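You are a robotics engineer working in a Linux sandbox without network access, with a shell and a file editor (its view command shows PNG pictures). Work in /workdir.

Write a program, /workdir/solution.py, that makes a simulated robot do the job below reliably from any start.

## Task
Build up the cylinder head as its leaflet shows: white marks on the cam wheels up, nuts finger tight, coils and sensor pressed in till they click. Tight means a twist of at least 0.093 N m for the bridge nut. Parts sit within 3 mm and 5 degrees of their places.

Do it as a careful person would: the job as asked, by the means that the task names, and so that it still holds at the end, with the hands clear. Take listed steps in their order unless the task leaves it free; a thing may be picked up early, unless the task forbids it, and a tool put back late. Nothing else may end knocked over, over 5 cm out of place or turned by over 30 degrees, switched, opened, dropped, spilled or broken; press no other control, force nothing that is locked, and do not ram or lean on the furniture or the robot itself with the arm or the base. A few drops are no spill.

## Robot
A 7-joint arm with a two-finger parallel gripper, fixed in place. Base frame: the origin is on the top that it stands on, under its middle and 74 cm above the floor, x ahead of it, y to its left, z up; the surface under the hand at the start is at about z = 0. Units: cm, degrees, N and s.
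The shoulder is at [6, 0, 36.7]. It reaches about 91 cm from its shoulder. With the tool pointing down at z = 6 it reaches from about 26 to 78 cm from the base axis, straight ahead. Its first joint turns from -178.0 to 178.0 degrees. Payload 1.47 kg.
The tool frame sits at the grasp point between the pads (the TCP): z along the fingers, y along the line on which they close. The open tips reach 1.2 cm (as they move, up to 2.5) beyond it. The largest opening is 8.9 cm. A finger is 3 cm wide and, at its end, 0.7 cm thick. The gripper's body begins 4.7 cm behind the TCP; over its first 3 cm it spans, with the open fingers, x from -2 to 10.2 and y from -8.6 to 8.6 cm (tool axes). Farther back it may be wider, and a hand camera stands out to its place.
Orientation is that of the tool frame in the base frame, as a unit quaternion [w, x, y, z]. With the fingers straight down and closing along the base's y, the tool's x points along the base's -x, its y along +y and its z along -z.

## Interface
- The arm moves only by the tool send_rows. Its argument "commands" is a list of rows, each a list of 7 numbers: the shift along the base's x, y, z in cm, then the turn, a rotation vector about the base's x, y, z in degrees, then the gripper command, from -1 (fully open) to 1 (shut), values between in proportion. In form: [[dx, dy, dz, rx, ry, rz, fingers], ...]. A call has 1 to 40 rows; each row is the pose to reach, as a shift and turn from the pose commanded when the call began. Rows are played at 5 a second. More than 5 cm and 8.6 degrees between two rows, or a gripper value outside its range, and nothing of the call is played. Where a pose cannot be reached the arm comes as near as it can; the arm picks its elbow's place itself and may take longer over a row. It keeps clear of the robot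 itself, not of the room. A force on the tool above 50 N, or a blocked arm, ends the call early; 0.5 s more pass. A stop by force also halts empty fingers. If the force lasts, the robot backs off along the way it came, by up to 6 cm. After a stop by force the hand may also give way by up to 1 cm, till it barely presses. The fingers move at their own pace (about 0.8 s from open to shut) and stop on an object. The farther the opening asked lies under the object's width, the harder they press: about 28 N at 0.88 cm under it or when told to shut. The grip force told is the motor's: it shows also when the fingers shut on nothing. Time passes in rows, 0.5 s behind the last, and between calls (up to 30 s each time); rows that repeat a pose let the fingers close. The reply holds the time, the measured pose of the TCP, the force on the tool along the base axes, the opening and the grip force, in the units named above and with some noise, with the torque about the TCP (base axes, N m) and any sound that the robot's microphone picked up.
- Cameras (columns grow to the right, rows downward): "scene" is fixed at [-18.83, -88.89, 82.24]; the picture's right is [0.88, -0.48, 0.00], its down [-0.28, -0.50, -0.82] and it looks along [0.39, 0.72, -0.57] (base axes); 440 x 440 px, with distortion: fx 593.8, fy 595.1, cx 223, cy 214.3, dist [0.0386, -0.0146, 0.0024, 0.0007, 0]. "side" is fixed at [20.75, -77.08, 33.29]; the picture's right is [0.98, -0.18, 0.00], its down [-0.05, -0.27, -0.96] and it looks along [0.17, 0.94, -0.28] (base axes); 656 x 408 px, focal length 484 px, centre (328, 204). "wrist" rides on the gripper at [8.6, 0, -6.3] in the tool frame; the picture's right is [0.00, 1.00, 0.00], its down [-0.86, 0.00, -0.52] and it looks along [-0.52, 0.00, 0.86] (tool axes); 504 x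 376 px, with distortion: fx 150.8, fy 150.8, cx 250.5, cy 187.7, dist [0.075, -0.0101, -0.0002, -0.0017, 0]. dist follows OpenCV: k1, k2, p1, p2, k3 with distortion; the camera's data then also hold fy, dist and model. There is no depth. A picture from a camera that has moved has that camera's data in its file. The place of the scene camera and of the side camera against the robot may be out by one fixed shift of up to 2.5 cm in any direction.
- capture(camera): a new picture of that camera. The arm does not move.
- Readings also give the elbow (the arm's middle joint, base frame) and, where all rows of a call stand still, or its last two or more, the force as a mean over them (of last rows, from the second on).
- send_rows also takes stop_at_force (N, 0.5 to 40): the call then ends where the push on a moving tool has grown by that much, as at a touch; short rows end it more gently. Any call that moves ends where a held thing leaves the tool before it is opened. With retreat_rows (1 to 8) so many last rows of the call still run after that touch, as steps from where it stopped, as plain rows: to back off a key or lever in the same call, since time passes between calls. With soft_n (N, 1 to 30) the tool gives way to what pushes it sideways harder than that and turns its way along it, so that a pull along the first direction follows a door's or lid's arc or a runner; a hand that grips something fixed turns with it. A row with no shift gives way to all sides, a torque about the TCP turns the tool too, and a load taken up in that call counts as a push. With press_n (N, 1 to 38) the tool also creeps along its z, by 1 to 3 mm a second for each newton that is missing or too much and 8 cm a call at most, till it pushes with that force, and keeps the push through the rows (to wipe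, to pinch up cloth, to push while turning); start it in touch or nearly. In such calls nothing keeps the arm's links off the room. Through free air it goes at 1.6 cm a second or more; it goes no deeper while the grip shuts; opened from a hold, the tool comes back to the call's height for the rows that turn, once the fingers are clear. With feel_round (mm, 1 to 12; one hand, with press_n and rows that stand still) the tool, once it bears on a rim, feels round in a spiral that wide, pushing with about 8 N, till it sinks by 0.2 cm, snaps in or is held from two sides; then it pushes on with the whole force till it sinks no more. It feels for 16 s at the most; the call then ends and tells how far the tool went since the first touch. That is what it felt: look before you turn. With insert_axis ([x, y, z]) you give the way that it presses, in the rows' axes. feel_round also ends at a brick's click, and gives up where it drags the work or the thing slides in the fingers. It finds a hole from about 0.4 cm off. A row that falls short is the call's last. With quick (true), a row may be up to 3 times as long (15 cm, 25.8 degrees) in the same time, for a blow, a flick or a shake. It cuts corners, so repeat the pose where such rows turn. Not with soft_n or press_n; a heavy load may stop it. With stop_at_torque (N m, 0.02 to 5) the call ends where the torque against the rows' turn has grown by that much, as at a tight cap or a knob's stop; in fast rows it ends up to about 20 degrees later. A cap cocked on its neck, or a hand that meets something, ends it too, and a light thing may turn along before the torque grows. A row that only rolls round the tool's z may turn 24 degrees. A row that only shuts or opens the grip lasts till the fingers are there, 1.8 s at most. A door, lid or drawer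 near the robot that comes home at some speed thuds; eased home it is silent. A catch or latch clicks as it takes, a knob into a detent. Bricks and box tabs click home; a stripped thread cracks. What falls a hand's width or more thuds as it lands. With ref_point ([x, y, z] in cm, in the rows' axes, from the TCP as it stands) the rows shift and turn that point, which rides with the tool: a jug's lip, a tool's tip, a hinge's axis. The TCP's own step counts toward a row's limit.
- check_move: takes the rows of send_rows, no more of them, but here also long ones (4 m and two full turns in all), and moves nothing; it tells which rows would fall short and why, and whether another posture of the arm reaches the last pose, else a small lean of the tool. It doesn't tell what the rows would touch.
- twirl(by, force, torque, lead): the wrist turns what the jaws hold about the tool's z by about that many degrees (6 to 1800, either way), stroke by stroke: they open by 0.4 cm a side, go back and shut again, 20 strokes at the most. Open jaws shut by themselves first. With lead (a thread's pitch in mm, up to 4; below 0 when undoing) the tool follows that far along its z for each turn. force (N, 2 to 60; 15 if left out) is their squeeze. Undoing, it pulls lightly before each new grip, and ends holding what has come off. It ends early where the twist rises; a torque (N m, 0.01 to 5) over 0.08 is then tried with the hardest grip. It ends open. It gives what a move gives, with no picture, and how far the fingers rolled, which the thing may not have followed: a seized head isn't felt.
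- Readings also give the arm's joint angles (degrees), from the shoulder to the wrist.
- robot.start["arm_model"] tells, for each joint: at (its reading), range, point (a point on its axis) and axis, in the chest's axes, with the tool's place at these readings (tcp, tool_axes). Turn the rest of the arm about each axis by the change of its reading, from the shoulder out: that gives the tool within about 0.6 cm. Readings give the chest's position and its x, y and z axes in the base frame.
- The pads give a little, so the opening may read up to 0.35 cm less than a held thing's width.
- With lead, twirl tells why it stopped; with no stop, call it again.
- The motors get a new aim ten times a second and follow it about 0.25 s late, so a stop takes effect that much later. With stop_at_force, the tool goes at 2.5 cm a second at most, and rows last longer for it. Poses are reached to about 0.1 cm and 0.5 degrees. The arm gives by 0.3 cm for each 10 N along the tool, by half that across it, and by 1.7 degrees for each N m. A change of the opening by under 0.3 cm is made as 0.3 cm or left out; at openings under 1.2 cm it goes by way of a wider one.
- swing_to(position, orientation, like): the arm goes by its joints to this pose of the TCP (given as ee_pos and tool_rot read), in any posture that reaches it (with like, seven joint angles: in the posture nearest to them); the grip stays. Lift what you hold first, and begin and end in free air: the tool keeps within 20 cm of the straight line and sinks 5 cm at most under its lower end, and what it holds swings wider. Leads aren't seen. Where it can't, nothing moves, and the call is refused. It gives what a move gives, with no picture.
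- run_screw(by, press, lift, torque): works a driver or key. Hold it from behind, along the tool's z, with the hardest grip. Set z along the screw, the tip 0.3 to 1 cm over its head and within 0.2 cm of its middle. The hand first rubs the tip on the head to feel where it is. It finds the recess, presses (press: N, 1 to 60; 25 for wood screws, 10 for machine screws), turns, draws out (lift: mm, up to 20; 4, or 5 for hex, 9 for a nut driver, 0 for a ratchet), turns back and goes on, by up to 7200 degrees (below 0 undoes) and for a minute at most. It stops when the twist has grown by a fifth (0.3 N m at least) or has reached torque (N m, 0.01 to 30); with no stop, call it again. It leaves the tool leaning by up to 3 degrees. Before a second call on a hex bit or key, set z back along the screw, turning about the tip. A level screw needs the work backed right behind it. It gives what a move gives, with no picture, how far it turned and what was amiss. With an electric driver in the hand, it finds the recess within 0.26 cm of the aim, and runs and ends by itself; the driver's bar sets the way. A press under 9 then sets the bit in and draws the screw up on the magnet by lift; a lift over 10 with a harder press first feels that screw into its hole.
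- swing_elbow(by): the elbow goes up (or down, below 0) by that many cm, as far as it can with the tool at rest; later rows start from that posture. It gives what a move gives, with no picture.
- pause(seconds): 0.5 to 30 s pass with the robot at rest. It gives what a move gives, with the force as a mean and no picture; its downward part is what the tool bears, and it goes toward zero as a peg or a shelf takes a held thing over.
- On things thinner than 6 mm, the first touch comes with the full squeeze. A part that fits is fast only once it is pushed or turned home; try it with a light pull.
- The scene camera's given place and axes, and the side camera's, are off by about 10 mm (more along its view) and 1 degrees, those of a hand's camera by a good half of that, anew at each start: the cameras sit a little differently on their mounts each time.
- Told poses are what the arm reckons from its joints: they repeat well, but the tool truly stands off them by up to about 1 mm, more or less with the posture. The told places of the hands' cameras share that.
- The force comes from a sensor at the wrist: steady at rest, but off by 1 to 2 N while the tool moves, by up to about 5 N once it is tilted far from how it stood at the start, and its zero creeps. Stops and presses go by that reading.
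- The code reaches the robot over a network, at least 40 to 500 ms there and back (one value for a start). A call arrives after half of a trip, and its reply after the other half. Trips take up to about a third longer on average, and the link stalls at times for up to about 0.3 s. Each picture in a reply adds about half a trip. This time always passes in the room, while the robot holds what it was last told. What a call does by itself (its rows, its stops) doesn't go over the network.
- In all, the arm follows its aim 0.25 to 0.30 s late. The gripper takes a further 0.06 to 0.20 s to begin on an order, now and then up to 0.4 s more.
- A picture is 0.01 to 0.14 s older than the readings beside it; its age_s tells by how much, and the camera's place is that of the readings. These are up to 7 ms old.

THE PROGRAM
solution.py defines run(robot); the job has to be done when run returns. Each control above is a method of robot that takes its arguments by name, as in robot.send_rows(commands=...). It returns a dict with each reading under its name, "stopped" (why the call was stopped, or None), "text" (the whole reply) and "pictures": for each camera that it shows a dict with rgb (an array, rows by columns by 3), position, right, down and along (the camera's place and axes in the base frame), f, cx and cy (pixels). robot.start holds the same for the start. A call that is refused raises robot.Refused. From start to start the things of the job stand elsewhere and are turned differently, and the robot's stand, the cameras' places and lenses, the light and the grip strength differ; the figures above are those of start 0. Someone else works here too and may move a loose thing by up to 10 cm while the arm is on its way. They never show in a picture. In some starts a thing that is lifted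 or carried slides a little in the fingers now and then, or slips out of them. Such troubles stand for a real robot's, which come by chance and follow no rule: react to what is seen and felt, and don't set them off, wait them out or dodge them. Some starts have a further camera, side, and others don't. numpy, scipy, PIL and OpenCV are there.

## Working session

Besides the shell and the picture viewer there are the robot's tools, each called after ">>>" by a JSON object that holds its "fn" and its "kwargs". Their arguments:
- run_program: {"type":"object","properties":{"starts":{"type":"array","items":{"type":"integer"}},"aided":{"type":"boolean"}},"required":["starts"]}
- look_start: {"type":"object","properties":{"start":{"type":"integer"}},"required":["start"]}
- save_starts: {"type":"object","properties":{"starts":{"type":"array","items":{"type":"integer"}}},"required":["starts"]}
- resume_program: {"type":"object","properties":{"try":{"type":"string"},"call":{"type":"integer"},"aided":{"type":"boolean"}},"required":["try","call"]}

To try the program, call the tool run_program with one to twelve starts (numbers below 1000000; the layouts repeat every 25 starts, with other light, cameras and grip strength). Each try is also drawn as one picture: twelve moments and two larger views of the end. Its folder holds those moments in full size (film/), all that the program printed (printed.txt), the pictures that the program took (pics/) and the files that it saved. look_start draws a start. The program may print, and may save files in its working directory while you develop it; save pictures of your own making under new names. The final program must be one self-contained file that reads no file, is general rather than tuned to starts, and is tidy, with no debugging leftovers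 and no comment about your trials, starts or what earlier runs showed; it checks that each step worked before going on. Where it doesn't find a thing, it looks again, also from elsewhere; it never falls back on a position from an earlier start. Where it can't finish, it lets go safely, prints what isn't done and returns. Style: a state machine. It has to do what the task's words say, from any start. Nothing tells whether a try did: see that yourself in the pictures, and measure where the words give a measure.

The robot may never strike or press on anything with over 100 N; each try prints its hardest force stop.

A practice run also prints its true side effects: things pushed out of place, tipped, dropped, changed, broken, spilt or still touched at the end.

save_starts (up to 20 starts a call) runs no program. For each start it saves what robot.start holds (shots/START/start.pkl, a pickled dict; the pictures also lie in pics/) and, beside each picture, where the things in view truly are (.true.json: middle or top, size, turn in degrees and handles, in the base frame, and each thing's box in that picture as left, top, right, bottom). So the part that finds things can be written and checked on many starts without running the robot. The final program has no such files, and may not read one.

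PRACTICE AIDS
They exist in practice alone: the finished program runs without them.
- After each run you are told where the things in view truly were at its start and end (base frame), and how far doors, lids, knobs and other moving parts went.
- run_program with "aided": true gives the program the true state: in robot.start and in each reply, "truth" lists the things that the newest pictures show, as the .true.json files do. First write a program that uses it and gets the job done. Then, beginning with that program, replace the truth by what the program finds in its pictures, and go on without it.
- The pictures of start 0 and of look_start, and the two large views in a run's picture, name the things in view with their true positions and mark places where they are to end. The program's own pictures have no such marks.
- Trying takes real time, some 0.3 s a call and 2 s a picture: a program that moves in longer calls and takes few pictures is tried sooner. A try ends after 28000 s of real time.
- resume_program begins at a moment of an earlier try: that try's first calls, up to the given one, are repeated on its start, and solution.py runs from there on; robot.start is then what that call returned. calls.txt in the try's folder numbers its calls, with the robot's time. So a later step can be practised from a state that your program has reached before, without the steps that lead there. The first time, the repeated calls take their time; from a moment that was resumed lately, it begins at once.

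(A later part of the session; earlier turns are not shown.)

```bash
cd /workdir; cat src/80_job.py
```

```text
# ---------------------------------------------------------------------------------------------------------
# The job
# ---------------------------------------------------------------------------------------------------------

NUT_TORQUE, NUT_PITCH, NUT_LEAST_TRAVEL = 0.125, 1.25, 0.45
MARK_AIM, MARK_LIMIT, WHEEL_OPENING = 1.5, 4.5, 7.1
SETBACKS_PER_SEAT = 20
SEARCH_ROUNDS = ((18, 5), (32, 8), (200, 14))
OBLIQUE = unit(ring(1.0, 1.0, 4))


class State(Enum):
    SURVEY = auto()      # find the head and everything else, and measure the camera's mounting
    CHOOSE = auto()      # decide on the next step
    SEARCH = auto()      # look for things that are not where they were
    EXAMINE = auto()     # see which way up a part lies that was found again
    DRAG = auto()        # draw a part out to where it can be gripped
    PICK = auto()        # grip a part and lift it
    CARRY = auto()       # take it over its seat or over a free spot
    SET_DOWN = auto()    # put it on the bench to grip it anew
    INSERT = auto()      # lower it into its seat
    START_NUT = auto()   # turn a nut till its thread has taken
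    TIGHTEN = auto()     # run it down and tighten it
    PRESS = auto()       # press a part home with the finger tips
    CHECK = auto()       # see that the part sits as it should
    READ_MARKS = auto()  # see that the white marks are up; work on the head can roll the camshafts
    TURN_CAM = auto()    # turn a camshaft by its wheel
    RECOVER = auto()     # get clear after a setback
    FINISH = auto()      # clear the hand and report
    DONE = auto()


@dataclass
class Quest:
    """A search for a kind of thing round a spot. It widens with each round and keeps its views."""
    kind: Kind
    spot: np.ndarray
    rounds: int = 0
    views: list = field(default_factory=list)


class Job:
    def __init__(self, robot):
        self.arm, self.scene = Arm(robot), None
        self.seat = self.plan = self.way = self.grip = self.quest = self.fault = None
        self.angles = {}
        self.setbacks = self.misfits = self.presses = self.turns = 0
        self.unchecked = self.regripping = False

    def run(self, state=State.SURVEY):
        while state is not State.DONE:
            log_state(self, state)
            try:
                state = getattr(self, state.name.lower())()
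            except Setback as setback:
                print(f"{state.name.lower()}: {setback}")
                self.setbacks += 1
                state = State.RECOVER if self.setbacks <= SETBACKS_PER_SEAT else State.FINISH

    def fail(self, fault):
        self.fault = fault
        return State.FINISH

    # ----- getting about -----

    def arrive(self, lane, tool, load=NO_LOAD):
        """Swings to the top of a lane; tells whether the arm can go down it to the tool pose."""
        obstacles = self.scene.swing_obstacles(7.5 if len(load) else 11.0)
        return self.arm.swing(lane.joints, obstacles, load) and self.arm.reaches([*lane.stops[::-1], tool])

    def arrive_at_one(self, visits):
        """Swings over the first of the visits that the arm can make, and returns that one, or None."""
        return next((visit for visit in itertools.islice(visits, 4) if self.arrive(visit.lane, visit.tool)), None)

    # ----- looking round -----

    def look_from(self, stops, obstacles):
        return [self.arm.look() for joints in tour(self.arm.joints, stops) if self.arm.swing(joints, obstacles)]

    def look_over(self, area, known, most):
        """New views of an area of the bench, chosen to add most to the known ones."""
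        blockers, points = STAND + self.scene.solids(*self.scene.loose), area.spots(3.5) + 1.5 * Z
        points = points[(clearance(points[:, None], 0.0, blockers) > 0) & (length(points - SHOULDER * X) < 88)]
        azimuth, radius = product(np.arange(-135.0, 136, 15), [30.0, 42, 54, 64])
        places = apply(turn(Z, azimuth) @ shift(radius, 0, 22), 0 * X) + SHOULDER * X
        places = places[length(places[:, None, :2] - points[:, :2]).min(1, initial=np.inf) < 16]
        obstacles = self.scene.swing_obstacles(15.0)
        choices = viewpoints(places, np.arange(0, 360, 60), obstacles)
        return self.look_from(covering_postures(choices, points, blockers, known, most), obstacles)

    def look_at_head(self):
        obstacles, stops = self.scene.swing_obstacles(14.5), []
        for yaw, side, height in zip(np.arange(0.0, 360, 45), [6, 6, -6, -6] * 2, [18.5, 24] * 4):
            places = apply(shift(*self.scene.head.pose[:3, 3]) @ turn(Z, yaw), lattice([-5, -9, -1], [side, 0, -side], height))
            stops += list(viewpoints(places, [yaw], obstacles)[:1])
        return self.look_from(stops, obstacles)

    def close_views(self, thing, focus, directions, nearest):
        """Takes, one by one, close views of a point of a thing from those of the directions that can be had."""
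        arm = self.arm
        arm.set_fingers(FULL_GAP)
        for direction in directions:
            visit = self.arrive_at_one(close_viewpoints(self.scene, thing, focus, direction, nearest))
            if visit:
                arm.descend(*visit.lane.stops[-2::-1], visit.tool)
                view = arm.look()
                arm.retreat()
                yield view

    def survey(self):
        arm, unknown = self.arm, [layer(28.0)]
        arm.go(moved(arm.pose, max(35 - arm.pose[2, 3], 0) * Z))
        azimuths = np.arange(-105.0, 106, 30) + 10 * (self.setbacks % 3)
        tools = moved(turn(Z, azimuths) @ shift(43, 0, 34) @ turn(Z, -90.0 + 60 * self.setbacks) @ POINTING_DOWN, SHOULDER * X)
        joints, costs = best_postures(tools, unknown)
        views = self.look_from(sorted(joints[np.isfinite(costs)], key=lambda q: q[0] + q[2]), unknown)
        arm.camera.balance(views)
        evidence = Evidence(views, list(STAND))
        area = bench_area(evidence)
        leaflets = find(LEAFLET, evidence, area)
        evidence.cover([solid for leaflet in leaflets for solid in leaflet.solids])
        heads = find(HEAD, evidence, area)
        if not heads or not leaflets:
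            raise Setback("the head or its leaflet was not found")
        scene = self.scene = Scene(heads[0], leaflets[0], area)
        views += self.look_at_head()
        blockers = STAND + scene.leaflet.solids
        scene.head = (find(HEAD, Evidence(views, list(blockers)), Area([scene.head.middle], 12)) or heads)[0]
        share = calibrate(scene.head, views, blockers)
        log("head", share, scene.head.pose[:2, 3], heading(scene.head.pose[:3, 0]), arm.camera.correction[:3, 3], turn_between(np.eye(4), arm.camera.correction))
        if share < 0.45:
            self.scene = None
            raise Setback("the head could not be measured")
        fit_resting(scene.leaflet, views, STAND + scene.head.solids)
        scene.area = bench_area(Evidence(views, STAND + scene.solids()))
        views += self.look_over(scene.area, views, 10)
        scene.find_missing(views, scene.area)
        log_scene(self, views)
        return State.CHOOSE

    def search(self):
        scene, quest, spots = self.scene, self.quest, self.scene.area.spots(2.0)
        radius, count = SEARCH_ROUNDS[min(quest.rounds, len(SEARCH_ROUNDS) - 1)]
        near = spots[length((spots - quest.spot)[:, :2]) < radius]
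        area = Area(near, 1.0) if len(near) > 30 else scene.area
        if quest.rounds >= len(SEARCH_ROUNDS):
            self.setbacks += 4
            scene.mistaken = []
        self.arm.set_fingers(FULL_GAP)
        views = self.look_over(area, quest.views, count)
        quest.rounds, quest.views = quest.rounds + 1, quest.views + views
        for thing in scene.gone(views):
            log("  gone", thing.kind.name, thing.middle)
            scene.lose(thing)
        scene.unsure += [thing for thing in scene.find_missing(quest.views, area, quest.kind) if thing.kind in SECTIONS]
        log_scene(self, quest.views)
        return State.CHOOSE if self.setbacks <= SETBACKS_PER_SEAT else State.FINISH

    def examine(self):
        """Looks at the part from above, and then along and across the way that it seems to lie."""
        scene, far = self.scene, self.quest.views
        thing = scene.unsure.pop()
        kind, solids, nearest = thing.kind, scene.solids(thing), 8.0 + thing.kind.size
        views = list(self.close_views(thing, thing.middle, [Z], nearest))
        anchor = Area([apply(thing.pose, kind.marks[0].points[0])], 2.0)
        seen = as_it_lies((find(kind, Evidence(views + far, STAND + solids), anchor) or [thing])[0], views or far, solids)
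        log("  first", angle_between(seen.pose[:3, 2], Z), seen.score, seen.middle - thing.middle)
        if seen.score > 0.2:
            views += self.close_views(thing, seen.middle, OBLIQUE @ level_frame(seen)[:3, :3].T, nearest)
            seen = as_it_lies(seen, views if len(views) > 1 else views + far, solids)
        log_examined(self, thing, seen, views)
        scene.loose.remove(thing)
        if seen.score > 0.4:
            scene.loose.append(replace(seen, examined=True))
        else:
            scene.mistaken.append(thing)
            scene.unsure += [thing for thing in scene.find_missing(far, Area([self.quest.spot], 20), kind) if thing.kind in SECTIONS]
            raise Setback(f"what looked like a {kind.name} is none")
        return State.CHOOSE

    def look_for(self, thing, reason):
        """Has a loose thing looked for anew."""
        self.scene.lose(thing)
        self.quest = Quest(thing.kind, thing.middle)
        raise Setback(f"the {thing.kind.name} {reason}")

    def confirm(self, thing, views):
        """Measures a part that is about to be touched. A small one has to match well, or it may have been upset."""
        solids = STAND + self.scene.solids(thing)
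        log_before = thing.middle
        edges = fit_resting(thing, views, solids, 1.2) or 0.0
        colours = Evidence(views, solids).agreement(thing.kind.marks, thing.pose[None])[0]
        log("  confirm", edges, colours, thing.middle, thing.middle - log_before, log_truth(self, thing))
        if edges < 0.22 or not thing.examined and (colours < 0.4 or edges < (0.5 if thing.kind in (TAPPET, NUT) else 0.3)):
            self.look_for(thing, "is not where it was")

    def locate_head(self, views):
        """The head's pose as the views show it round the seat, or as it was if they do not tell."""
        scene, head = self.scene, self.scene.assembly()
        held = placed(self.seat.kind.solids, views[-1].tool @ inverse(self.grip.tool)) if self.grip else []
        blockers = STAND + scene.solids(scene.head, *scene.fitted.values()) + held
        edges = fit_edges(head, views, [0.25, 0.25, 0.2, 0, 0, 0.3], shift(*(head.pose @ self.seat.pose)[:3, 3]), blockers)
        log("  head", edges, (head.pose @ self.seat.pose - scene.head.pose @ self.seat.pose)[:3, 3], log_truth(self, scene.head))
        return head.pose if (edges or 0.0) > 0.3 else scene.head.pose

    # ----- deciding -----

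    def choose(self):
        scene, quest = self.scene, self.quest
        self.seat = next((seat for seat in SEATS if seat not in scene.fitted), None)
        if self.seat is None:
            return State.FINISH
        if scene.unsure:
            return State.EXAMINE
        if quest and (not quest.rounds or scene.missing(quest.kind) and quest.rounds < len(SEARCH_ROUNDS)):
            return State.SEARCH
        if not scene.parts(self.seat.kind):
            if not quest or quest.kind is not self.seat.kind:
                self.quest = Quest(self.seat.kind, scene.head.middle, len(SEARCH_ROUNDS) - 1)
            return State.SEARCH
        self.quest, self.plan = None, plan_for(scene, self.seat, self.regripping)
        if self.plan is None:
            self.setbacks += 4
            self.look_for(scene.parts(self.seat.kind)[0], "cannot be taken to its seat")
        log_plan(self)
        return State.PICK if isinstance(self.plan, Transfer) else State.DRAG

    # ----- taking parts -----

    def approach(self, thing, lane, tool):
        """Goes down the lane to just short of a part. Returns the tool pose that suits where the part is seen
        to be, and the views of it."""
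        held_as, views = inverse(thing.pose) @ tool, [self.arm.look()]
        self.confirm(thing, views)
        for other in self.scene.gone(views) if not self.setbacks else ():
            if length(other.middle - thing.middle) < 16 + other.kind.size:
                self.quest = Quest(other.kind, other.middle)
                raise Setback(f"the {other.kind.name} seems to have been moved")
        tool, planned = thing.pose @ held_as, tool
        if length(tool[:3, 3] - planned[:3, 3]) > 1.0 or length(turn_between(tool, planned)) > 10:
            raise Setback(f"the {thing.kind.name} lies differently")
        self.arm.descend(*lane.stops[-2::-1], moved(tool, 3.0 * unit(lane.stops[0][:3, 3] - planned[:3, 3])))
        views.append(self.arm.look())
        self.confirm(thing, views)
        return thing.pose @ held_as, views

    def drag(self):
        arm, touch = self.arm, self.plan
        arm.set_fingers(0.0)
        if not self.arrive(touch.lane, touch.tool):
            raise Setback(f"the {touch.thing.kind.name} is out of reach")
        tool, _ = self.approach(touch.thing, touch.lane, touch.tool)
        arm.descend(tool)
        if not arm.feel(moved(tool, -1.0 * Z), force=3, step=0.1):
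            self.look_for(touch.thing, "was not felt")
        log("  touch", arm.pose[:3, 3] - tool[:3, 3], arm.force)
        arm.line(moved(arm.pose, touch.offset), step=0.3, press_n=6, insert_axis=[0, 0, -1])
        log("  dragged", arm.pose[:3, 3] - tool[:3, 3], arm.force, arm.stopped)
        arm.trail = touch.way_out.stops[::-1]
        self.look_for(touch.thing, "was drawn out, to be gripped")

    def pick(self):
        arm, plan, thing = self.arm, self.plan, self.plan.thing
        while True:
            way = plan.start.way(plan.grip)
            if way is None:
                plan.grip.cost += 1.0
                raise Setback(f"the {thing.kind.name} is out of reach")
            arm.set_fingers(way.opening)
            if self.arrive(way.empty, way.tool):
                break
            plan.start.reject(plan.grip)
        tool, views = self.approach(thing, way.empty, way.tool)
        tool = moved(tool, max(0.1 - hand_room(tool, way.opening, [BENCH]), 0) * Z)
        arm.align(moved(tool, 2.0 * unit(way.empty.stops[0][:3, 3] - way.tool[:3, 3])))
        if arm.feel(tool, force=4, step=0.25):
            if length(arm.pose[:3, 3] - tool[:3, 3]) > 0.35:
                plan.grip.cost += 0.5
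                self.look_for(thing, "has something in the fingers' way")
            arm.go(moved(arm.pose, 0.12 * Z))
        arm.set_fingers(0.0)
        log("  shut", arm.gap, plan.grip.width, arm.pose[:3, 3] - tool[:3, 3], arm.force)
        if abs(arm.gap + 0.05 - plan.grip.width) > 0.4:
            arm.set_fingers(way.opening)
            plan.grip.cost += 0.5
            self.look_for(thing, "was not gripped as planned")
        views.append(arm.look())
        self.scene.loose.remove(thing)
        held = Thing(thing.kind, thing.pose @ inverse(plan.start.pose) @ way.part)
        self.grip = replace(plan.grip, tool=inverse(pose_as_gripped(held, views, STAND + self.scene.solids())) @ views[-1].tool)
        log_hand(self, views[-1], "ref")
        self.misfits, arm.clicked, carried_by = 0, False, arm.pose[:3, 3] - way.tool[:3, 3]
        arm.trail = [moved(stop, carried_by * [1, 1, 0]) for stop in way.loaded.stops[::-1]]
        arm.retreat()
        return State.CARRY

    def holds(self):
        return self.arm.gap > self.grip.width - 0.8

    def look_at_grip(self):
        """Brings the held part's pose in the fingers up to date, and returns the view that shows it."""
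        view, kind = self.arm.look(), self.plan.thing.kind
        if not self.holds():
            raise Setback(f"the {kind.name} slipped out")
        log_hand(self, view, "now")
        self.grip = replace(self.grip, tool=inverse(pose_in_fingers(Thing(kind, view.tool @ inverse(self.grip.tool)), view)) @ view.tool)
        return view

    def carry(self):
        arm, plan, thing = self.arm, self.plan, self.plan.thing
        self.look_at_grip()
        error = inverse(plan.grip.tool) @ self.grip.tool
        if length(error[:3, 3]) > 0.45 or length(turn_between(np.eye(4), error)) > 5:
            plan.grip = replace(self.grip, fits=can_fit(thing.kind, self.grip.tool))
        for _ in range(6):
            if not plan.end.way(plan.grip) or not plan.stage and (not plan.grip.fits or self.misfits > 2):
                thing.pose = arm.pose @ inverse(self.grip.tool)
                detour = staged_transfer(self.scene, thing, None, [plan.grip], None)
                if detour is None:
                    break
                plan.end, plan.stage = detour.end, detour.stage
            self.way = plan.end.way(plan.grip)
            if self.arrive(self.way.loaded, self.way.tool, load_of(thing.kind, self.grip)):
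                return State.SET_DOWN if plan.stage else State.INSERT
            plan.end.reject(plan.grip)
        raise Setback(f"no place was found for the {thing.kind.name}")

    # ----- putting parts down and in -----

    def let_go(self):
        """Opens the fingers, and keeps the empty hand's lane as the way back."""
        arm, self.grip = self.arm, None
        off = (arm.pose[:3, 3] - self.way.tool[:3, 3]) * [1, 1, 0]
        arm.trail = [moved(stop, off) for stop in self.way.empty.stops[::-1]]
        arm.set_fingers(self.way.opening)

    def leave_in_seat(self):
        self.plan.thing.pose = self.scene.head.pose @ self.seat.pose
        self.scene.fitted[self.seat], self.unchecked, self.presses, self.turns = self.plan.thing, True, 0, 0
        self.let_go()
        self.arm.retreat()

    def set_down(self):
        arm, way, stage, kind = self.arm, self.way, self.plan.stage, self.plan.thing.kind
        arm.descend(*[moved(stop, 1.0 * Z) for stop in way.loaded.stops[-2::-1]])
        self.look_at_grip()
        goal = way.part @ self.grip.tool
        goal = moved(goal, max((0.1 if stage.height else -0.3) - hand_room(goal, way.opening, [BENCH]), 0) * Z)
        arm.align(moved(goal, 1.2 * Z))
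        if arm.feel(moved(goal, (0.0 if stage.height else -0.6) * Z), force=3, step=0.12) and arm.pose[2, 3] > goal[2, 3] + 0.9:
            self.plan.end.ways[self.plan.grip], self.quest = None, Quest(kind, way.part[:3, 3])
            raise Setback("the spot for setting the part down is taken")
        log("  down", arm.pose[:3, 3] - goal[:3, 3], arm.stopped)
        thing = Thing(kind, moved(way.part, -stage.height * Z), stage.rest)
        self.scene.loose.append(thing)
        if stage is not stages_of(kind)[0]:
            self.scene.lose(thing)
            self.quest = Quest(kind, thing.middle)
        self.setbacks, self.regripping = self.setbacks + 1, True
        self.let_go()
        arm.retreat()
        return State.CHOOSE

    def insert(self):
        arm, way, seat = self.arm, self.way, self.seat
        self.misfits += 1
        views = [self.look_at_grip()]
        arm.descend(*way.loaded.stops[-2::-1])
        views.append(self.look_at_grip())
        goal = self.locate_head(views) @ inverse(self.scene.head.pose) @ way.part @ self.grip.tool
        arm.align(moved(goal, (seat.entry - seat.release + 0.5) * Z))

        def height():
            return arm.pose[2, 3] - goal[2, 3]

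        touched = arm.feel(moved(goal, (0.0 if seat.kind is TAPPET else -0.6) * Z), force=4, step=0.15)
        log("  lowered", touched, height(), arm.force, arm.gap)
        for options in ({}, {"feel_round": 5}):
            if height() > 0.4 and self.holds() and seat.kind is not NUT:
                arm.stand(6, press_n=8, insert_axis=[0, 0, -1], **options)
                log("  pressed", options, height(), arm.pose[:2, 3] - goal[:2, 3], arm.force, arm.stopped)
        arm.trail.append(moved(arm.pose, 2.0 * Z))
        if height() > 0.45 or not self.holds() or not touched and seat.kind is not TAPPET:
            raise Setback(f"the {seat.kind.name} did not go in")
        if seat.kind is NUT:
            return State.START_NUT
        self.leave_in_seat()
        return State.PRESS if seat.clicks and not arm.clicked else State.CHECK

    def start_nut(self):
        """Turns the nut back a little and then on, under a light push, till a light pull no longer lifts it."""
        arm, touching = self.arm, self.arm.pose
        back = float(np.clip(-25, -165 - arm.joints[6], 105 - arm.joints[6]))
        for offset in np.r_[[0 * X], ring(0.2, 0, 4)]:
            start = moved(touching, offset)
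            if offset.any():
                arm.align(moved(start, 0.5 * Z))
                arm.feel(moved(start, -0.5 * Z), force=3, step=0.12)
            axis = apply(arm.pose @ inverse(self.grip.tool), 0 * X)
            for angle in (back, 60.0):
                arm.line(moved(turn(-Z, angle) @ moved(arm.pose, -axis), axis), press_n=3, insert_axis=[0, 0, -1])
            arm.go(moved(arm.pose, 0.1 * Z))
            log_before = arm.pose[2, 3]
            taken = arm.feel(moved(arm.pose, 0.5 * Z), force=3, step=0.08)
            log("  thread", taken, log_before - touching[2, 3], arm.pose[2, 3] - touching[2, 3], arm.force, arm.gap)
            if not self.holds():
                break
            if taken:
                arm.go(moved(arm.pose, -0.1 * Z))
                return State.TIGHTEN
        raise Setback("the nut's thread did not take")

    def tighten(self):
        arm, start, tight = self.arm, self.arm.pose[2, 3], False
        try:
            for _ in range(7):
                arm.call("twirl", by=720, lead=NUT_PITCH, torque=NUT_TORQUE)
                log("  twirl", arm.pose[2, 3] - start, arm.joints[6], arm.gap, arm.stopped, log_tail(self))
                tight = "twist" in (arm.stopped or "") and start - arm.pose[2, 3] > NUT_LEAST_TRAVEL
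                if tight or "nothing" in (arm.stopped or ""):
                    break
        finally:
            self.fault = None if tight else "a nut is not tight"
            self.leave_in_seat()
        return State.CHECK

    def press(self):
        arm, seat, thing = self.arm, self.seat, self.scene.fitted[self.seat]
        self.presses += 1
        top = thing.middle + (thing.kind.middle[2] + seat.release) * Z
        arm.set_fingers(0.0)
        touch = self.arrive_at_one(touches(self.scene, thing, top[None], [0 * X]))
        if not touch:
            raise Setback(f"the {thing.kind.name} is out of reach")
        arm.descend(*touch.lane.stops[-2::-1], moved(touch.tool, 1.5 * Z))
        if arm.feel(moved(touch.tool, -1.5 * Z), force=3, step=0.1):
            log("  top", arm.pose[2, 3] - touch.tool[2, 3], arm.force)
            for force in (18, 32, None) if seat.clicks else (10,):
                if not arm.clicked:
                    arm.line(moved(arm.pose, -2.2 * Z), step=0.1, **({"stop_at_force": force} if force else {}))
                    log("  push", force, arm.pose[:3, 3] - touch.tool[:3, 3], arm.force, arm.clicked)
        arm.retreat()
        return State.CHECK

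    # ----- checking -----

    def seen_in_seat(self, views):
        """The newly fitted part as the views show it, scored by its edges, and how far it stands above its seat."""
        thing, frame = self.scene.fitted[self.seat], self.locate_head(views) @ self.seat.pose
        seen, roll = Thing(thing.kind, frame, Rest(frame, (0.2, 1, 1), STUDS[0, 2])), 10 * (thing.kind in CAMS)
        seen.score = fit_edges(seen, views, [0.08 + roll / 50, 0.08, 0.7, roll, 0, 0], frame, STAND + self.scene.solids(thing)) or 0.0
        log("  check", len(views), seen.score, (inverse(frame) @ seen.pose)[:3, 3], turn_between(np.eye(4), inverse(frame) @ seen.pose)[0], log_truth(self, thing))
        return seen, seen.pose[2, 3] - frame[2, 3]

    def check(self):
        scene, seat, thing = self.scene, self.seat, self.scene.fitted[self.seat]
        seen, height = self.seen_in_seat([self.arm.look()])
        if seen.score < 0.55 or abs(height) > 0.35 or self.fault or LOG_CLOSE:
            top = thing.middle + 0.8 * thing.kind.middle[2] * Z
            views = self.close_views(thing, top, OBLIQUE @ scene.head.pose[:3, :3].T, 8.0 + min(thing.kind.size, 6))
            views = list(itertools.islice(views, 2))
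            seen, height = self.seen_in_seat(views) if views else (seen, height)
            log_views(self, "check", views)
        if seen.score < 0.25:
            del scene.fitted[seat]
            self.unchecked, self.fault, self.quest = False, None, Quest(thing.kind, thing.middle)
            raise Setback(f"the {thing.kind.name} is not in its seat")
        if self.fault:
            return State.FINISH
        if height > 0.5 or seat.clicks and not self.arm.clicked:
            if self.presses < 2 and thing.kind not in (NUT, *CAMS):
                return State.PRESS
            return self.fail(f"a {thing.kind.name} is not home")
        return State.READ_MARKS

    def read_marks(self):
        scene, self.angles = self.scene, {}
        cams = [thing for thing in scene.fitted.values() if thing.kind in CAMS]
        if cams:
            focus = np.mean([apply(cam.pose, [-12.2, 0, 1.0]) for cam in cams], 0)
            directions = unit(lattice([-1, -0.5], [0, -0.5, 0.5], 1.2)) @ scene.head.pose[:3, :3].T
            for view in self.close_views(cams[0], focus, directions, 13.0):
                angles = {cam: mark_angle(cam, view, STAND + scene.solids(cam)) for cam in cams}
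                self.angles = {cam: angle for cam, angle in angles.items() if angle is not None} | self.angles
                if len(self.angles) == len(cams):
                    break
        worst = max(map(abs, self.angles.values()), default=0.0)
        if worst > MARK_AIM and self.turns < 4:
            return State.TURN_CAM
        if worst > MARK_LIMIT:
            return self.fail("a white mark is not up")
        self.setbacks, self.regripping, self.unchecked = 0, False, False
        return State.CHOOSE

    def turn_cam(self):
        arm, cam = self.arm, max(self.angles, key=lambda cam: abs(self.angles[cam]))
        self.turns += 1
        arm.set_fingers(WHEEL_OPENING)
        visit = self.arrive_at_one(wheel_visits(self.scene, cam, WHEEL_OPENING))
        if not visit:
            raise Setback(f"the wheel of the {cam.kind.name} is out of reach")
        arm.descend(*visit.lane.stops[-2::-1], visit.tool)
        arm.align(visit.tool)
        try:
            arm.set_fingers(0.0)
            angle = mark_angle(cam, arm.look(), STAND + self.scene.solids(cam))
            log("  wheel", arm.gap, arm.force, angle_between(visit.tool[:3, 2], -Z))
            arm.go(cam.pose @ turn(X, -(self.angles[cam] if angle is None else angle)) @ inverse(cam.pose) @ arm.pose)
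            arm.rest()
        finally:
            arm.set_fingers(WHEEL_OPENING)
        arm.retreat()
        return State.READ_MARKS

    # ----- getting clear -----

    def recover(self):
        arm, scene = self.arm, self.scene
        if self.grip:
            arm.rest(1.0)
            if not self.holds():
                self.grip, self.quest = None, Quest(self.plan.thing.kind, arm.pose[:3, 3])
        arm.retreat()
        if scene is None:
            return State.SURVEY
        if self.grip:
            return State.CARRY
        higher = moved(arm.pose, max(HOVER_HEIGHT + 3 - arm.pose[2, 3], 0) * Z)
        if hand_room(along([arm.pose, higher], 1.2), arm.gap, scene.obstacles()).min() > 0 and arm.reaches([higher]):
            arm.go(higher)
        return State.CHECK if self.unchecked else State.CHOOSE

    def finish(self):
        arm = self.arm
        with suppress(Setback):
            arm.retreat()
            if self.grip:
                self.misfits = np.inf
                self.carry()
                self.set_down()
        with suppress(Setback):
            if self.grip:
                arm.trail.append(arm.pose)
                arm.feel(moved(arm.pose, -arm.pose[2, 3] * Z), step=0.15)
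                arm.set_fingers(self.grip.width + WIDE)
            arm.retreat()
            arm.go(moved(arm.pose, max(30 - arm.pose[2, 3], 0) * Z))
        left = [seat.kind.name for seat in SEATS if not self.scene or seat not in self.scene.fitted]
        undone = [self.fault] * bool(self.fault) + ["not fitted: " + ", ".join(left)] * bool(left)
        print("Not done: " + "; ".join(undone) if undone else "The cylinder head is built up.")
        return State.DONE


def run(robot):
    Job(robot).run()
```

```bash
cd /workdir; cat src/00_head.py src/30_things.py src/57_examine.py
```

```text
"""Builds up a cylinder head as its leaflet shows.

The job is a state machine (see Job). It surveys the bench with the wrist camera, measures the head and
the camera's mounting, and then fits the parts in the leaflet's order. Each part is looked at again before
it is gripped, is checked in the fingers and at its seat, and is set down and gripped anew where the first
grip does not allow fitting it. Units: cm, degrees, N.
"""
import itertools
import re
from contextlib import suppress
from dataclasses import dataclass, field, replace
from enum import Enum, auto
from functools import cached_property, lru_cache

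import cv2
import numpy as np
from scipy.spatial import ConvexHull
from scipy.spatial.transform import Rotation

X, Y, Z = np.eye(3)


# ---------------------------------------------------------------------------------------------------------
# The things on the bench
# ---------------------------------------------------------------------------------------------------------

Colour = Enum("Colour", "BENCH PINE GREY DULL DARK WHITE RED BLUE GREEN ORANGE")


@dataclass
class Mark:
    """Points, in a thing's frame, that show a colour in every picture or, if not `present`, never do.

    `share` is the part of them that can be seen at a time.
    """
    colour: Colour
    points: np.ndarray
    present: bool = True
    share: float = 1.0


@dataclass(eq=False)
class Rest:
    """A way to stand or lie, how far height, roll and pitch may differ from it, and how high a holder encloses it."""
    pose: np.ndarray
    slack: tuple = (0.0, 0.0, 0.0)
    enclosed: float = 0.0


@dataclass(eq=False)
class Kind:
    """What a thing is like. `outlines` are the edges that show in pictures, `grain` the size of its marks.

    The first of its `rests` is the way that it is put down on the bench; `upsets` are further ways that it may
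    lie in after a fall. `flanks` are edges that only show then, and `detail` holds those that tell the ways apart.
    """
    name: str
    solids: list
    outlines: list
    marks: list
    grain: float
    rests: tuple = (Rest(np.eye(4)),)
    upsets: tuple = ()
    flanks: tuple = ()
    detail: "Kind" = None

    @cached_property
    def balls(self):
        return balls_of(self.solids)

    @cached_property
    def middle(self):
        ends = np.array([solid.pose[:3, 3] + side * solid.extent for solid in self.solids for side in BOTH])
        return (ends.min(0) + ends.max(0)) / 2

    @cached_property
    def size(self):
        """How far it reaches from its middle."""
        return np.max(length(self.balls[:, :3] - self.middle) + self.balls[:, 3])

    @cached_property
    def is_round(self):
        return all(solid.round and length(solid.pose[:2, 3]) < 1e-6 for solid in self.solids)


@dataclass(eq=False)
class Thing:
    kind: Kind
    pose: np.ndarray
    rest: Rest = None
    score: float = 0.0
    examined: bool = False

    @property
    def solids(self):
        return placed(self.kind.solids, self.pose)

    @property
    def middle(self):
        return apply(self.pose, self.kind.middle)


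BOTH = np.array([-1.0, 1.0])


def frame_points(x, y, z, step):
    """Points on a level rectangle round the z axis."""
    return np.r_[lattice(spread(-x, x, step), BOTH * y, z), lattice(BOTH * x, spread(-y, y, step)[1:-1], z)]


def lying(height, pitch=0.0):
    """The pose of a round part whose z axis lies along the bench, its origin at that height."""
    return shift(0, 0, height) @ turn(Y, 90.0 - pitch)


def flipped(height):
    """The pose of a part of that height that is turned upside down."""
    return shift(0, 0, height) @ turn(X, 180.0)


# The head's frame: origin on the bench under the deck's middle, x toward the sensor's boss, y toward "EX".
BORES = lattice([-6.1, -2.3, 2.3, 6.1], BOTH * 4.2, 7.0)
WELLS = lattice(BOTH * 4.2, 0, 7.0)
STUDS = lattice(BOTH * 9.6, BOTH * 6.63, 12.5)
BOSS = np.array([12.9, 0.0, 8.2])


def head_kind():
    deck = box((-10.55, 10.55), (-7.85, 7.85), (0, 7))
    walls = [box(BOTH + end * 9.57, ys, (7, 9.6)) for end in BOTH for ys in ((-7.75, -5.43), (-3, 3), (5.43, 7.75))]
    saddles = [box(BOTH + end * 9.57, (-7, 7), (7, 8.4)) for end in BOTH]
    studs = [cylinder(0.37, (9.6, z), x, y) for x, y, z in STUDS]
    boss = cylinder(1.6, (4.5, BOSS[2]), BOSS[0])
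    flanks = [box((-11, 11), (-7.85, 7.85), (0, 6.6)), box((-7.5, 7.5), (-9.6, 9.6), (1.5, 5.5))]
    holes = ([circle(1.43, z, x, y) for x, y, z in BORES] + [circle(1.05, z, x, y) for x, y, z in WELLS]
             + [circle(radius, 7, 0, y) for y in BOTH * 6.45 for radius in (1.07, 0.6)]
             + [circle(radius, BOSS[2], BOSS[0]) for radius in (1.6, 0.93)])
    marks = [Mark(Colour.GREY, np.r_[lattice(0, 0, 4), frame_points(9.3, 6.5, 4, 5)]),
             Mark(Colour.GREY, np.r_[frame_points(12.5, 10.5, 7, 6), frame_points(6, 4, 12, 6)], False),
             Mark(Colour.GREY, np.r_[frame_points(9.6, 7, 6.5, 4), lattice(BOTH * 9.6, [-6.6, 0, 6.6], 9)]),
             Mark(Colour.GREY, lattice([12.3, 13.5], BOTH * 0.6, 7.5))]
    return Kind("cylinder head", [deck, *walls, *saddles, *studs, boss, *flanks], walls + studs + holes, marks, 1.5)


def leaflet_kind():
    """Its frame: origin at the middle of its foot, x toward the reader."""
    lean = turn(Y, -30.0)
    sheet = box((-0.3, 0), (-21, 21), (0, 30.3)).at(lean)
    marks = [Mark(Colour.WHITE, apply(lean, lattice(0, [0, -18, -9, 9, 18], [2, 14, 27]))),
             Mark(Colour.BENCH, np.r_[lattice(2.5, spread(-20, 20, 5)), lattice([-2, -6], BOTH * 24)]),
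             Mark(Colour.WHITE, apply(lean, lattice(0, spread(-19.5, 19.5, 5), 1.2)))]
    prop = [box((-20, -6), (-21, 21), (0, 9)), box((-20, -11), (-21, 21), (9, 18))]
    return Kind("leaflet", [sheet, *prop], [sheet], marks, 2.0)


def slab_kind(name, x, y, z):
    slab = box((-x, x), (-y, y), (0, z))
    marks = [Mark(Colour.PINE, np.r_[lattice(0, 0, z / 2), frame_points(x - 0.9, y - 0.9, z - 0.3, 4)]),
             Mark(Colour.PINE, lattice(spread(-x, x, 4), BOTH * (y + 1.5), z), False),
             Mark(Colour.PINE, lattice(BOTH * (x + 1.5), spread(-y, y, 3), z), False)]
    return Kind(name, [slab], [slab], marks, 1.2)


def rack_kind():
    spine = box((-9.5, 9.5), (-2.05, 2.05), (0, 0.8))
    bars = [box(BOTH * 0.8 + end * 9.57, ys, (0, z)) for end in BOTH
            for ys, z in (((-7, 7), 2.7), ((-7, -5.9), 4), ((-3.3, 3.3), 4), ((5.9, 7), 4))]
    outlines = [spine] + [box(BOTH * 0.8 + end * 9.57, (-7, 7), (0, 4)) for end in BOTH]
    marks = [Mark(Colour.PINE, lattice([0, -6, -3, 3, 6], [0, -1.2, 1.2], 0.6)),
             Mark(Colour.PINE, lattice(BOTH * 9.57, [-6.4, -2.2, 0, 2.2, 6.4], 3.2)),
             Mark(Colour.PINE, np.r_[lattice(spread(-6, 6, 3), BOTH * 3.5, 0.8), frame_points(12, 9, 3, 6)], False)]
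    return Kind("camshaft rack", [spine, *bars], outlines, marks, 1.0)


def tappet_kind():
    body = cylinder(1.4, (0, 2.6))
    marks = [Mark(Colour.GREY, np.r_[lattice(0, 0, 2.6), ring(0.95, 2.6, 6)]), Mark(Colour.GREY, ring(2.1, 2.6), False)]
    rests, upsets = [Rest(shift()), Rest(shift(z=1.0), enclosed=1.5)], [Rest(lying(1.4)), Rest(flipped(2.6))]
    rims = [circle(1.4, 2.5), circle(1.15, 2.6), circle(1.36, 0.05), circle(1.17, 0)]
    return Kind("tappet", [body], rims, marks, 0.5, rests, upsets, [cylinder(1.4, (0.1, 2.5))])


def camshaft_kind(name, colour):
    """Its frame: x along the shaft from the wheel to the tail, z toward the white mark."""
    lobes = [-4.0, -0.25, 4.4, 8.25]
    faces = (-12.05, -11.05)
    wheel, bolt, white_mark = rod(3.1, faces), rod(0.85, (-12.7, -12)), box((-12.17, -10.93), BOTH * 0.34, (1.9, 3.33))
    holes = [rod(0.42, (x, x), 0, -1.93).at(turn(X, angle)) for x in faces for angle in np.arange(0.0, 360, 72)]
    detail = Kind("cam wheel", [rod(2.95, faces), white_mark, bolt], [white_mark, *holes],
                  [Mark(Colour.GREY, lattice([-12.15, -10.95], 0, [2.3, 2.7, 3.1]), share=0.6)], 0.4)
    shaft = ([rod(1.6, BOTH * 0.15 + x) for x in (-8.9, -6.1)] + [rod(1.5, BOTH * 0.65 + x) for x in lobes]
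             + [rod(1.18, (-8.9, -6.1)), rod(1.18, (10.55, 12.7)), rod(1.02, (-11.1, 10.6))])
    noses = [rod(0.85, BOTH * 0.65 + x, 1.35 * side) for x, side in zip(lobes, (1, 1, -1, -1))]
    marks = [Mark(colour, apply(shift(-11.55) @ turn(Y, 90.0), np.roll(ring(2.3, 0, 10), -2, 0))),
             Mark(Colour.GREY, lattice(spread(-8, 12, 2))),
             Mark(Colour.GREY, np.r_[lattice([-2.1, 2.1, 6.3, 11], BOTH * 2.2), lattice(14.2, [-1, 0, 1])], False)]
    rests = [Rest(shift(z=2.3) @ turn(Y, 4.5), (0.3, 10, 2)), Rest(shift(z=4.0), (0.3, 10, 2)),
             Rest(shift(z=4.2) @ turn(Y, -5.0), (1.5, 10, 7))]
    upsets = [Rest(rests[0].pose @ turn(X, roll), (0.4, 15, 3)) for roll in np.arange(30.0, 360, 30)]
    return Kind(name, [wheel, *shaft, *noses], [wheel, white_mark, *shaft, *noses], marks, 0.8, rests, upsets, detail=detail)


def bridge_kind():
    parts = [box((-5.55, 5.55), (-0.98, 0.98), (0, 2.15))] + [cylinder(1.03, (0, 2.15), end * 6.63) for end in BOTH]
    holes = [circle(0.43, 2.15, end * 6.63) for end in BOTH]
    marks = [Mark(Colour.GREY, lattice([0, -1.8, 1.8, -3.6, 3.6, -5.4, 5.4], 0, 1.8)),
             Mark(Colour.GREY, lattice(spread(-6, 6, 3), BOTH * 2.2, 2.1), False),
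             Mark(Colour.GREY, lattice(BOTH * 7.1, BOTH * 0.4, 1.9)),
             Mark(Colour.GREY, lattice(BOTH * 8.8, [-1, 0, 1], 2.1), False)]
    chord = box(BOTH * 0.3, (0, 0), (1.18, 1.18))
    arches = [chord.at(shift(x, y) @ turn(Y, angle)) for x, y, angle in zip(*product(BOTH * 4.2, BOTH * 0.98, spread(-68, 68, 28)))]
    upsets = [Rest(shift(z=0.98) @ turn(X, 90.0)), Rest(flipped(2.15))]
    return Kind("bridge", parts, parts + holes, marks, 0.8, upsets=upsets, detail=Kind("arches", parts, arches, [], 0.6))


def nut_kind():
    parts = [cylinder(0.83, (0, 0.25)), cylinder(0.69, (0.25, 1.35))]
    marks = [Mark(Colour.DARK, np.r_[lattice(0, 0, 0.65), ring(0.35, 0.65, 4)]), Mark(Colour.DARK, ring(1.6, 0.9), False),
             Mark(Colour.GREY, ring(1.8, 0.9), False)]
    upsets = [Rest(lying(0.82, -7.0), (0.05, 0, 4)), Rest(flipped(1.35))]
    return Kind("nut", parts, [*parts, circle(0.4, 1.35), circle(0.4, 0)], marks, 0.4, upsets=upsets)


def coil_kind():
    """Its frame, like the sensor's: origin at the tip, z along the body."""
    parts = [cylinder(1.0, (0, 2.6)), cylinder(1.0, (2.6, 9.75)), cylinder(1.43, (9.75, 12.45)), cylinder(0.8, (12.45, 13.6)),
             cylinder(1.5, (10.1, 10.78))]
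    marks = [Mark(Colour.DULL, lattice(0, 0, [11.7, 0.7, 1.3, 1.9]), share=0.8),
             Mark(Colour.ORANGE, ring(1.45, 10.45, 12), share=0.25),
             Mark(Colour.GREY, lattice(0, 0, [*spread(3.5, 9, 1.2), 11.7, 12.9]), share=0.55),
             Mark(Colour.GREY, lattice(0, BOTH * 2.1, [1, 4, 7]), False)]
    rests = [Rest(lying(0.95, 3.3), (0.5, 0, 6)), Rest(shift()), Rest(shift(z=1.0), (0.6, 1, 1), 3.6)]
    return Kind("coil", parts, parts, marks, 0.7, rests)


def sensor_kind():
    parts = [cylinder(0.8, (0, 2.4)), cylinder(1.3, (2.4, 4.3)), cylinder(0.8, (4.3, 5.5)), cylinder(0.85, (1.53, 1.88))]
    marks = [Mark(Colour.GREEN, np.r_[lattice(0, 0, [3.4, 4.8]), ring(0.7, 3.4, 4)]), Mark(Colour.GREY, lattice(0, 0, [0.4, 0.8])),
             Mark(Colour.GREEN, np.r_[lattice(0, 0, [0.3, 6.6]), lattice(0, BOTH * 2.1, 3.4)], False)]
    rests = [Rest(lying(1.3), (0.2, 0, 8)), Rest(lying(2.6), (0.5, 0, 12)), Rest(shift()), Rest(shift(z=1.2), (0.3, 1, 1), 3.6)]
    return Kind("sensor", parts, parts, marks, 0.5, rests)


HEAD, LEAFLET, RACK = head_kind(), leaflet_kind(), rack_kind()
TRAY, BOARD = slab_kind("tappet tray", 12.0, 5.8, 1.5), slab_kind("coil board", 10.5, 3.4, 3.6)
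INLET_CAM, EXHAUST_CAM = camshaft_kind("inlet camshaft", Colour.BLUE), camshaft_kind("exhaust camshaft", Colour.RED)
CAMS = INLET_CAM, EXHAUST_CAM
TAPPET, BRIDGE, NUT, COIL, SENSOR = tappet_kind(), bridge_kind(), nut_kind(), coil_kind(), sensor_kind()

# How many there are of each loose thing, in the order of looking for them, and the score from which a find counts.
STOCK = {TRAY: (1, 0.5), BOARD: (1, 0.5), RACK: (1, 0.45), INLET_CAM: (1, 0.45), EXHAUST_CAM: (1, 0.45), SENSOR: (1, 0.47),
         COIL: (2, 0.5), BRIDGE: (2, 0.62), TAPPET: (8, 0.52), NUT: (4, 0.66)}


@dataclass(eq=False)
class Seat:
    """A part's place in the head's frame.

    The part can first touch the head `entry` above that pose, and is let go when it is at most `release` above it.
    """
    kind: Kind
    pose: np.ndarray
    entry: float
    release: float = 0.0

    @property
    def clicks(self):
        return self.kind in (COIL, SENSOR)


SEATS = ([Seat(TAPPET, shift(x, y, 5.4), 1.6, 0.6) for x, y, _ in BORES]
         + [Seat(INLET_CAM, shift(-2.07, -4.2, 9.6), 1.8), Seat(EXHAUST_CAM, shift(-2.07, 4.2, 9.6), 1.8)]
         + [Seat(BRIDGE, shift(x, 0, 9.6) @ turn(Z, 90.0), 2.9) for x in BOTH * 9.6]
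         + [Seat(NUT, shift(x, y, 11.7), 0.8, 0.8) for x, y, _ in STUDS[[0, 3, 1, 2]]]
         + [Seat(COIL, shift(x, y, 2.7), 4.3, 0.3) for x, y, _ in WELLS] + [Seat(SENSOR, shift(BOSS[0], 0, 5.8), 2.4, 0.5)])


# ---------------------------------------------------------------------------------------------------------
# Close looks: which way up a part lies, and how a fitted one sits
# ---------------------------------------------------------------------------------------------------------

SHIM_UNEVENNESS = 0.06


def ways_to_lie(thing, solids):
    """Guesses at how a part lies where it was seen: each way up, turned each way, on the bench or on what is there."""
    kind, bearing = thing.kind, heading(level_frame(thing)[:3, 0])
    ground = 20 - min(solid.entry(thing.middle * [1, 1, 0] + 20 * Z, -Z[None])[0] for solid in solids + [BENCH])
    leaning = ball_room(thing.pose, kind.balls, solids) < 0.5
    for height, rest in itertools.product(np.unique([0.0, round(ground, 1)]), [*kind.rests, *kind.upsets]):
        standing = kind.is_round and abs(rest.pose[2, 2]) > 0.9
        slack = np.add(rest.slack, np.array([0.5, 12 * (standing or not kind.is_round), 12]) * (leaning or height > 0))
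        for yaw in np.arange(0.0, 360, 360 if standing else 30 if kind.size < 3.5 else 180):
            pose = turn(Z, bearing + yaw) @ moved(rest.pose, height * Z)
            yield Thing(kind, moved(pose, (thing.middle - apply(pose, kind.middle)) * [1, 1, 0]), replace(rest, slack=slack))


def in_each_view(thing, views, blockers):
    """For each view that shows the thing: the view, the pose that suits it alone best, and the share of edges found."""
    for view in views:
        seen = Thing(thing.kind, thing.pose)
        edges = fit_edges(seen, [view], [0.08, 0.08, 0.08, 0, 0, 0], None, blockers)
        if edges is not None:
            yield view, seen.pose, edges


def likeness(thing, views, blockers):
    """How well the views bear out the details of a thing at its pose, from 0 to 1."""
    detail = Thing(thing.kind.detail or thing.kind, thing.pose)
    edges = np.mean([edges for _, _, edges in in_each_view(detail, views, blockers)] or [0.0])
    for mark in detail.kind.marks if thing.kind.detail else ():
        shown = share_showing(mark.colour, apply(thing.pose, mark.points), views, blockers, 60) or 0.0
        edges = (edges + min(shown / mark.share, 1)) / 2
    return edges


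def unevenness(tappet, face, views, blockers):
    """How unevenly one of a tappet's ends is shaded: its flat shim hardly, its hollow much."""
    disc, found = np.r_[ring(0.9, 0, 16), ring(0.6, 0, 10), ring(0.3, 0, 5)], []
    for view, pose, _ in in_each_view(tappet, views, blockers):
        end = pose @ face
        shown = disc[view.sees(apply(end, disc), blockers)]
        if angle_between(view.eye - end[:3, 3], end[:3, 2]) < 68 and len(shown) > 0.7 * len(disc):
            shades = sample(cv2.blur(view.rgb, (3, 3)), view.pixels(view.local(apply(end, shown)))).mean(-1)
            slope = shown + Z
            found.append(np.std(shades - slope @ np.linalg.lstsq(slope, shades, rcond=None)[0]) / (shades.mean() + 10))
    return np.median(found) if found else SHIM_UNEVENNESS


def as_it_lies(thing, views, solids):
    """The way of lying that the views bear out best, as a thing whose score is its likeness."""
    blockers, tried = STAND + solids, []
    for guess in ways_to_lie(thing, solids):
        tried.append((fit_resting(guess, views, blockers) or 0.0, guess))
    tried = sorted(tried, key=lambda pair: -pair[0])[:12]
    for _, guess in tried:
        guess.score = likeness(guess, views, blockers)
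    best = max(tried, key=lambda pair: pair[0] + 2 * pair[1].score)[1]
    if best.kind is TAPPET:
        top, foot = (unevenness(best, face, views, blockers) for face in (shift(z=2.6), flipped(0.0)))
        log("  ends", top, foot)
        best.pose = best.pose @ flipped(2.6) if top > foot else best.pose
    best.rest = replace(best.rest, slack=np.minimum(best.rest.slack, (0.15, 0 if best.kind.is_round else 5, 2)))
    return best


def mark_angle(cam, view, blockers):
    """The angle about a fitted camshaft's axis by which its white mark is off the top; None if the view does not tell."""
    frame, best, angle = cam.pose @ shift(-11.55), 0.45, None
    for guess in (0.0, -12.0, 12.0):
        wheel = Thing(cam.kind.detail, cam.pose @ turn(X, guess))
        edges = fit_edges(wheel, [view], [0.25, 0.12, 0.08, 8, 0, 0], frame, blockers) or 0.0
        if edges > best:
            best, angle = edges + 0.03, float(turn_between(frame, wheel.pose) @ frame[:3, 0])
    log("  mark", cam.kind.name[:2], angle, best, log_tilt(cam))
    return angle
```

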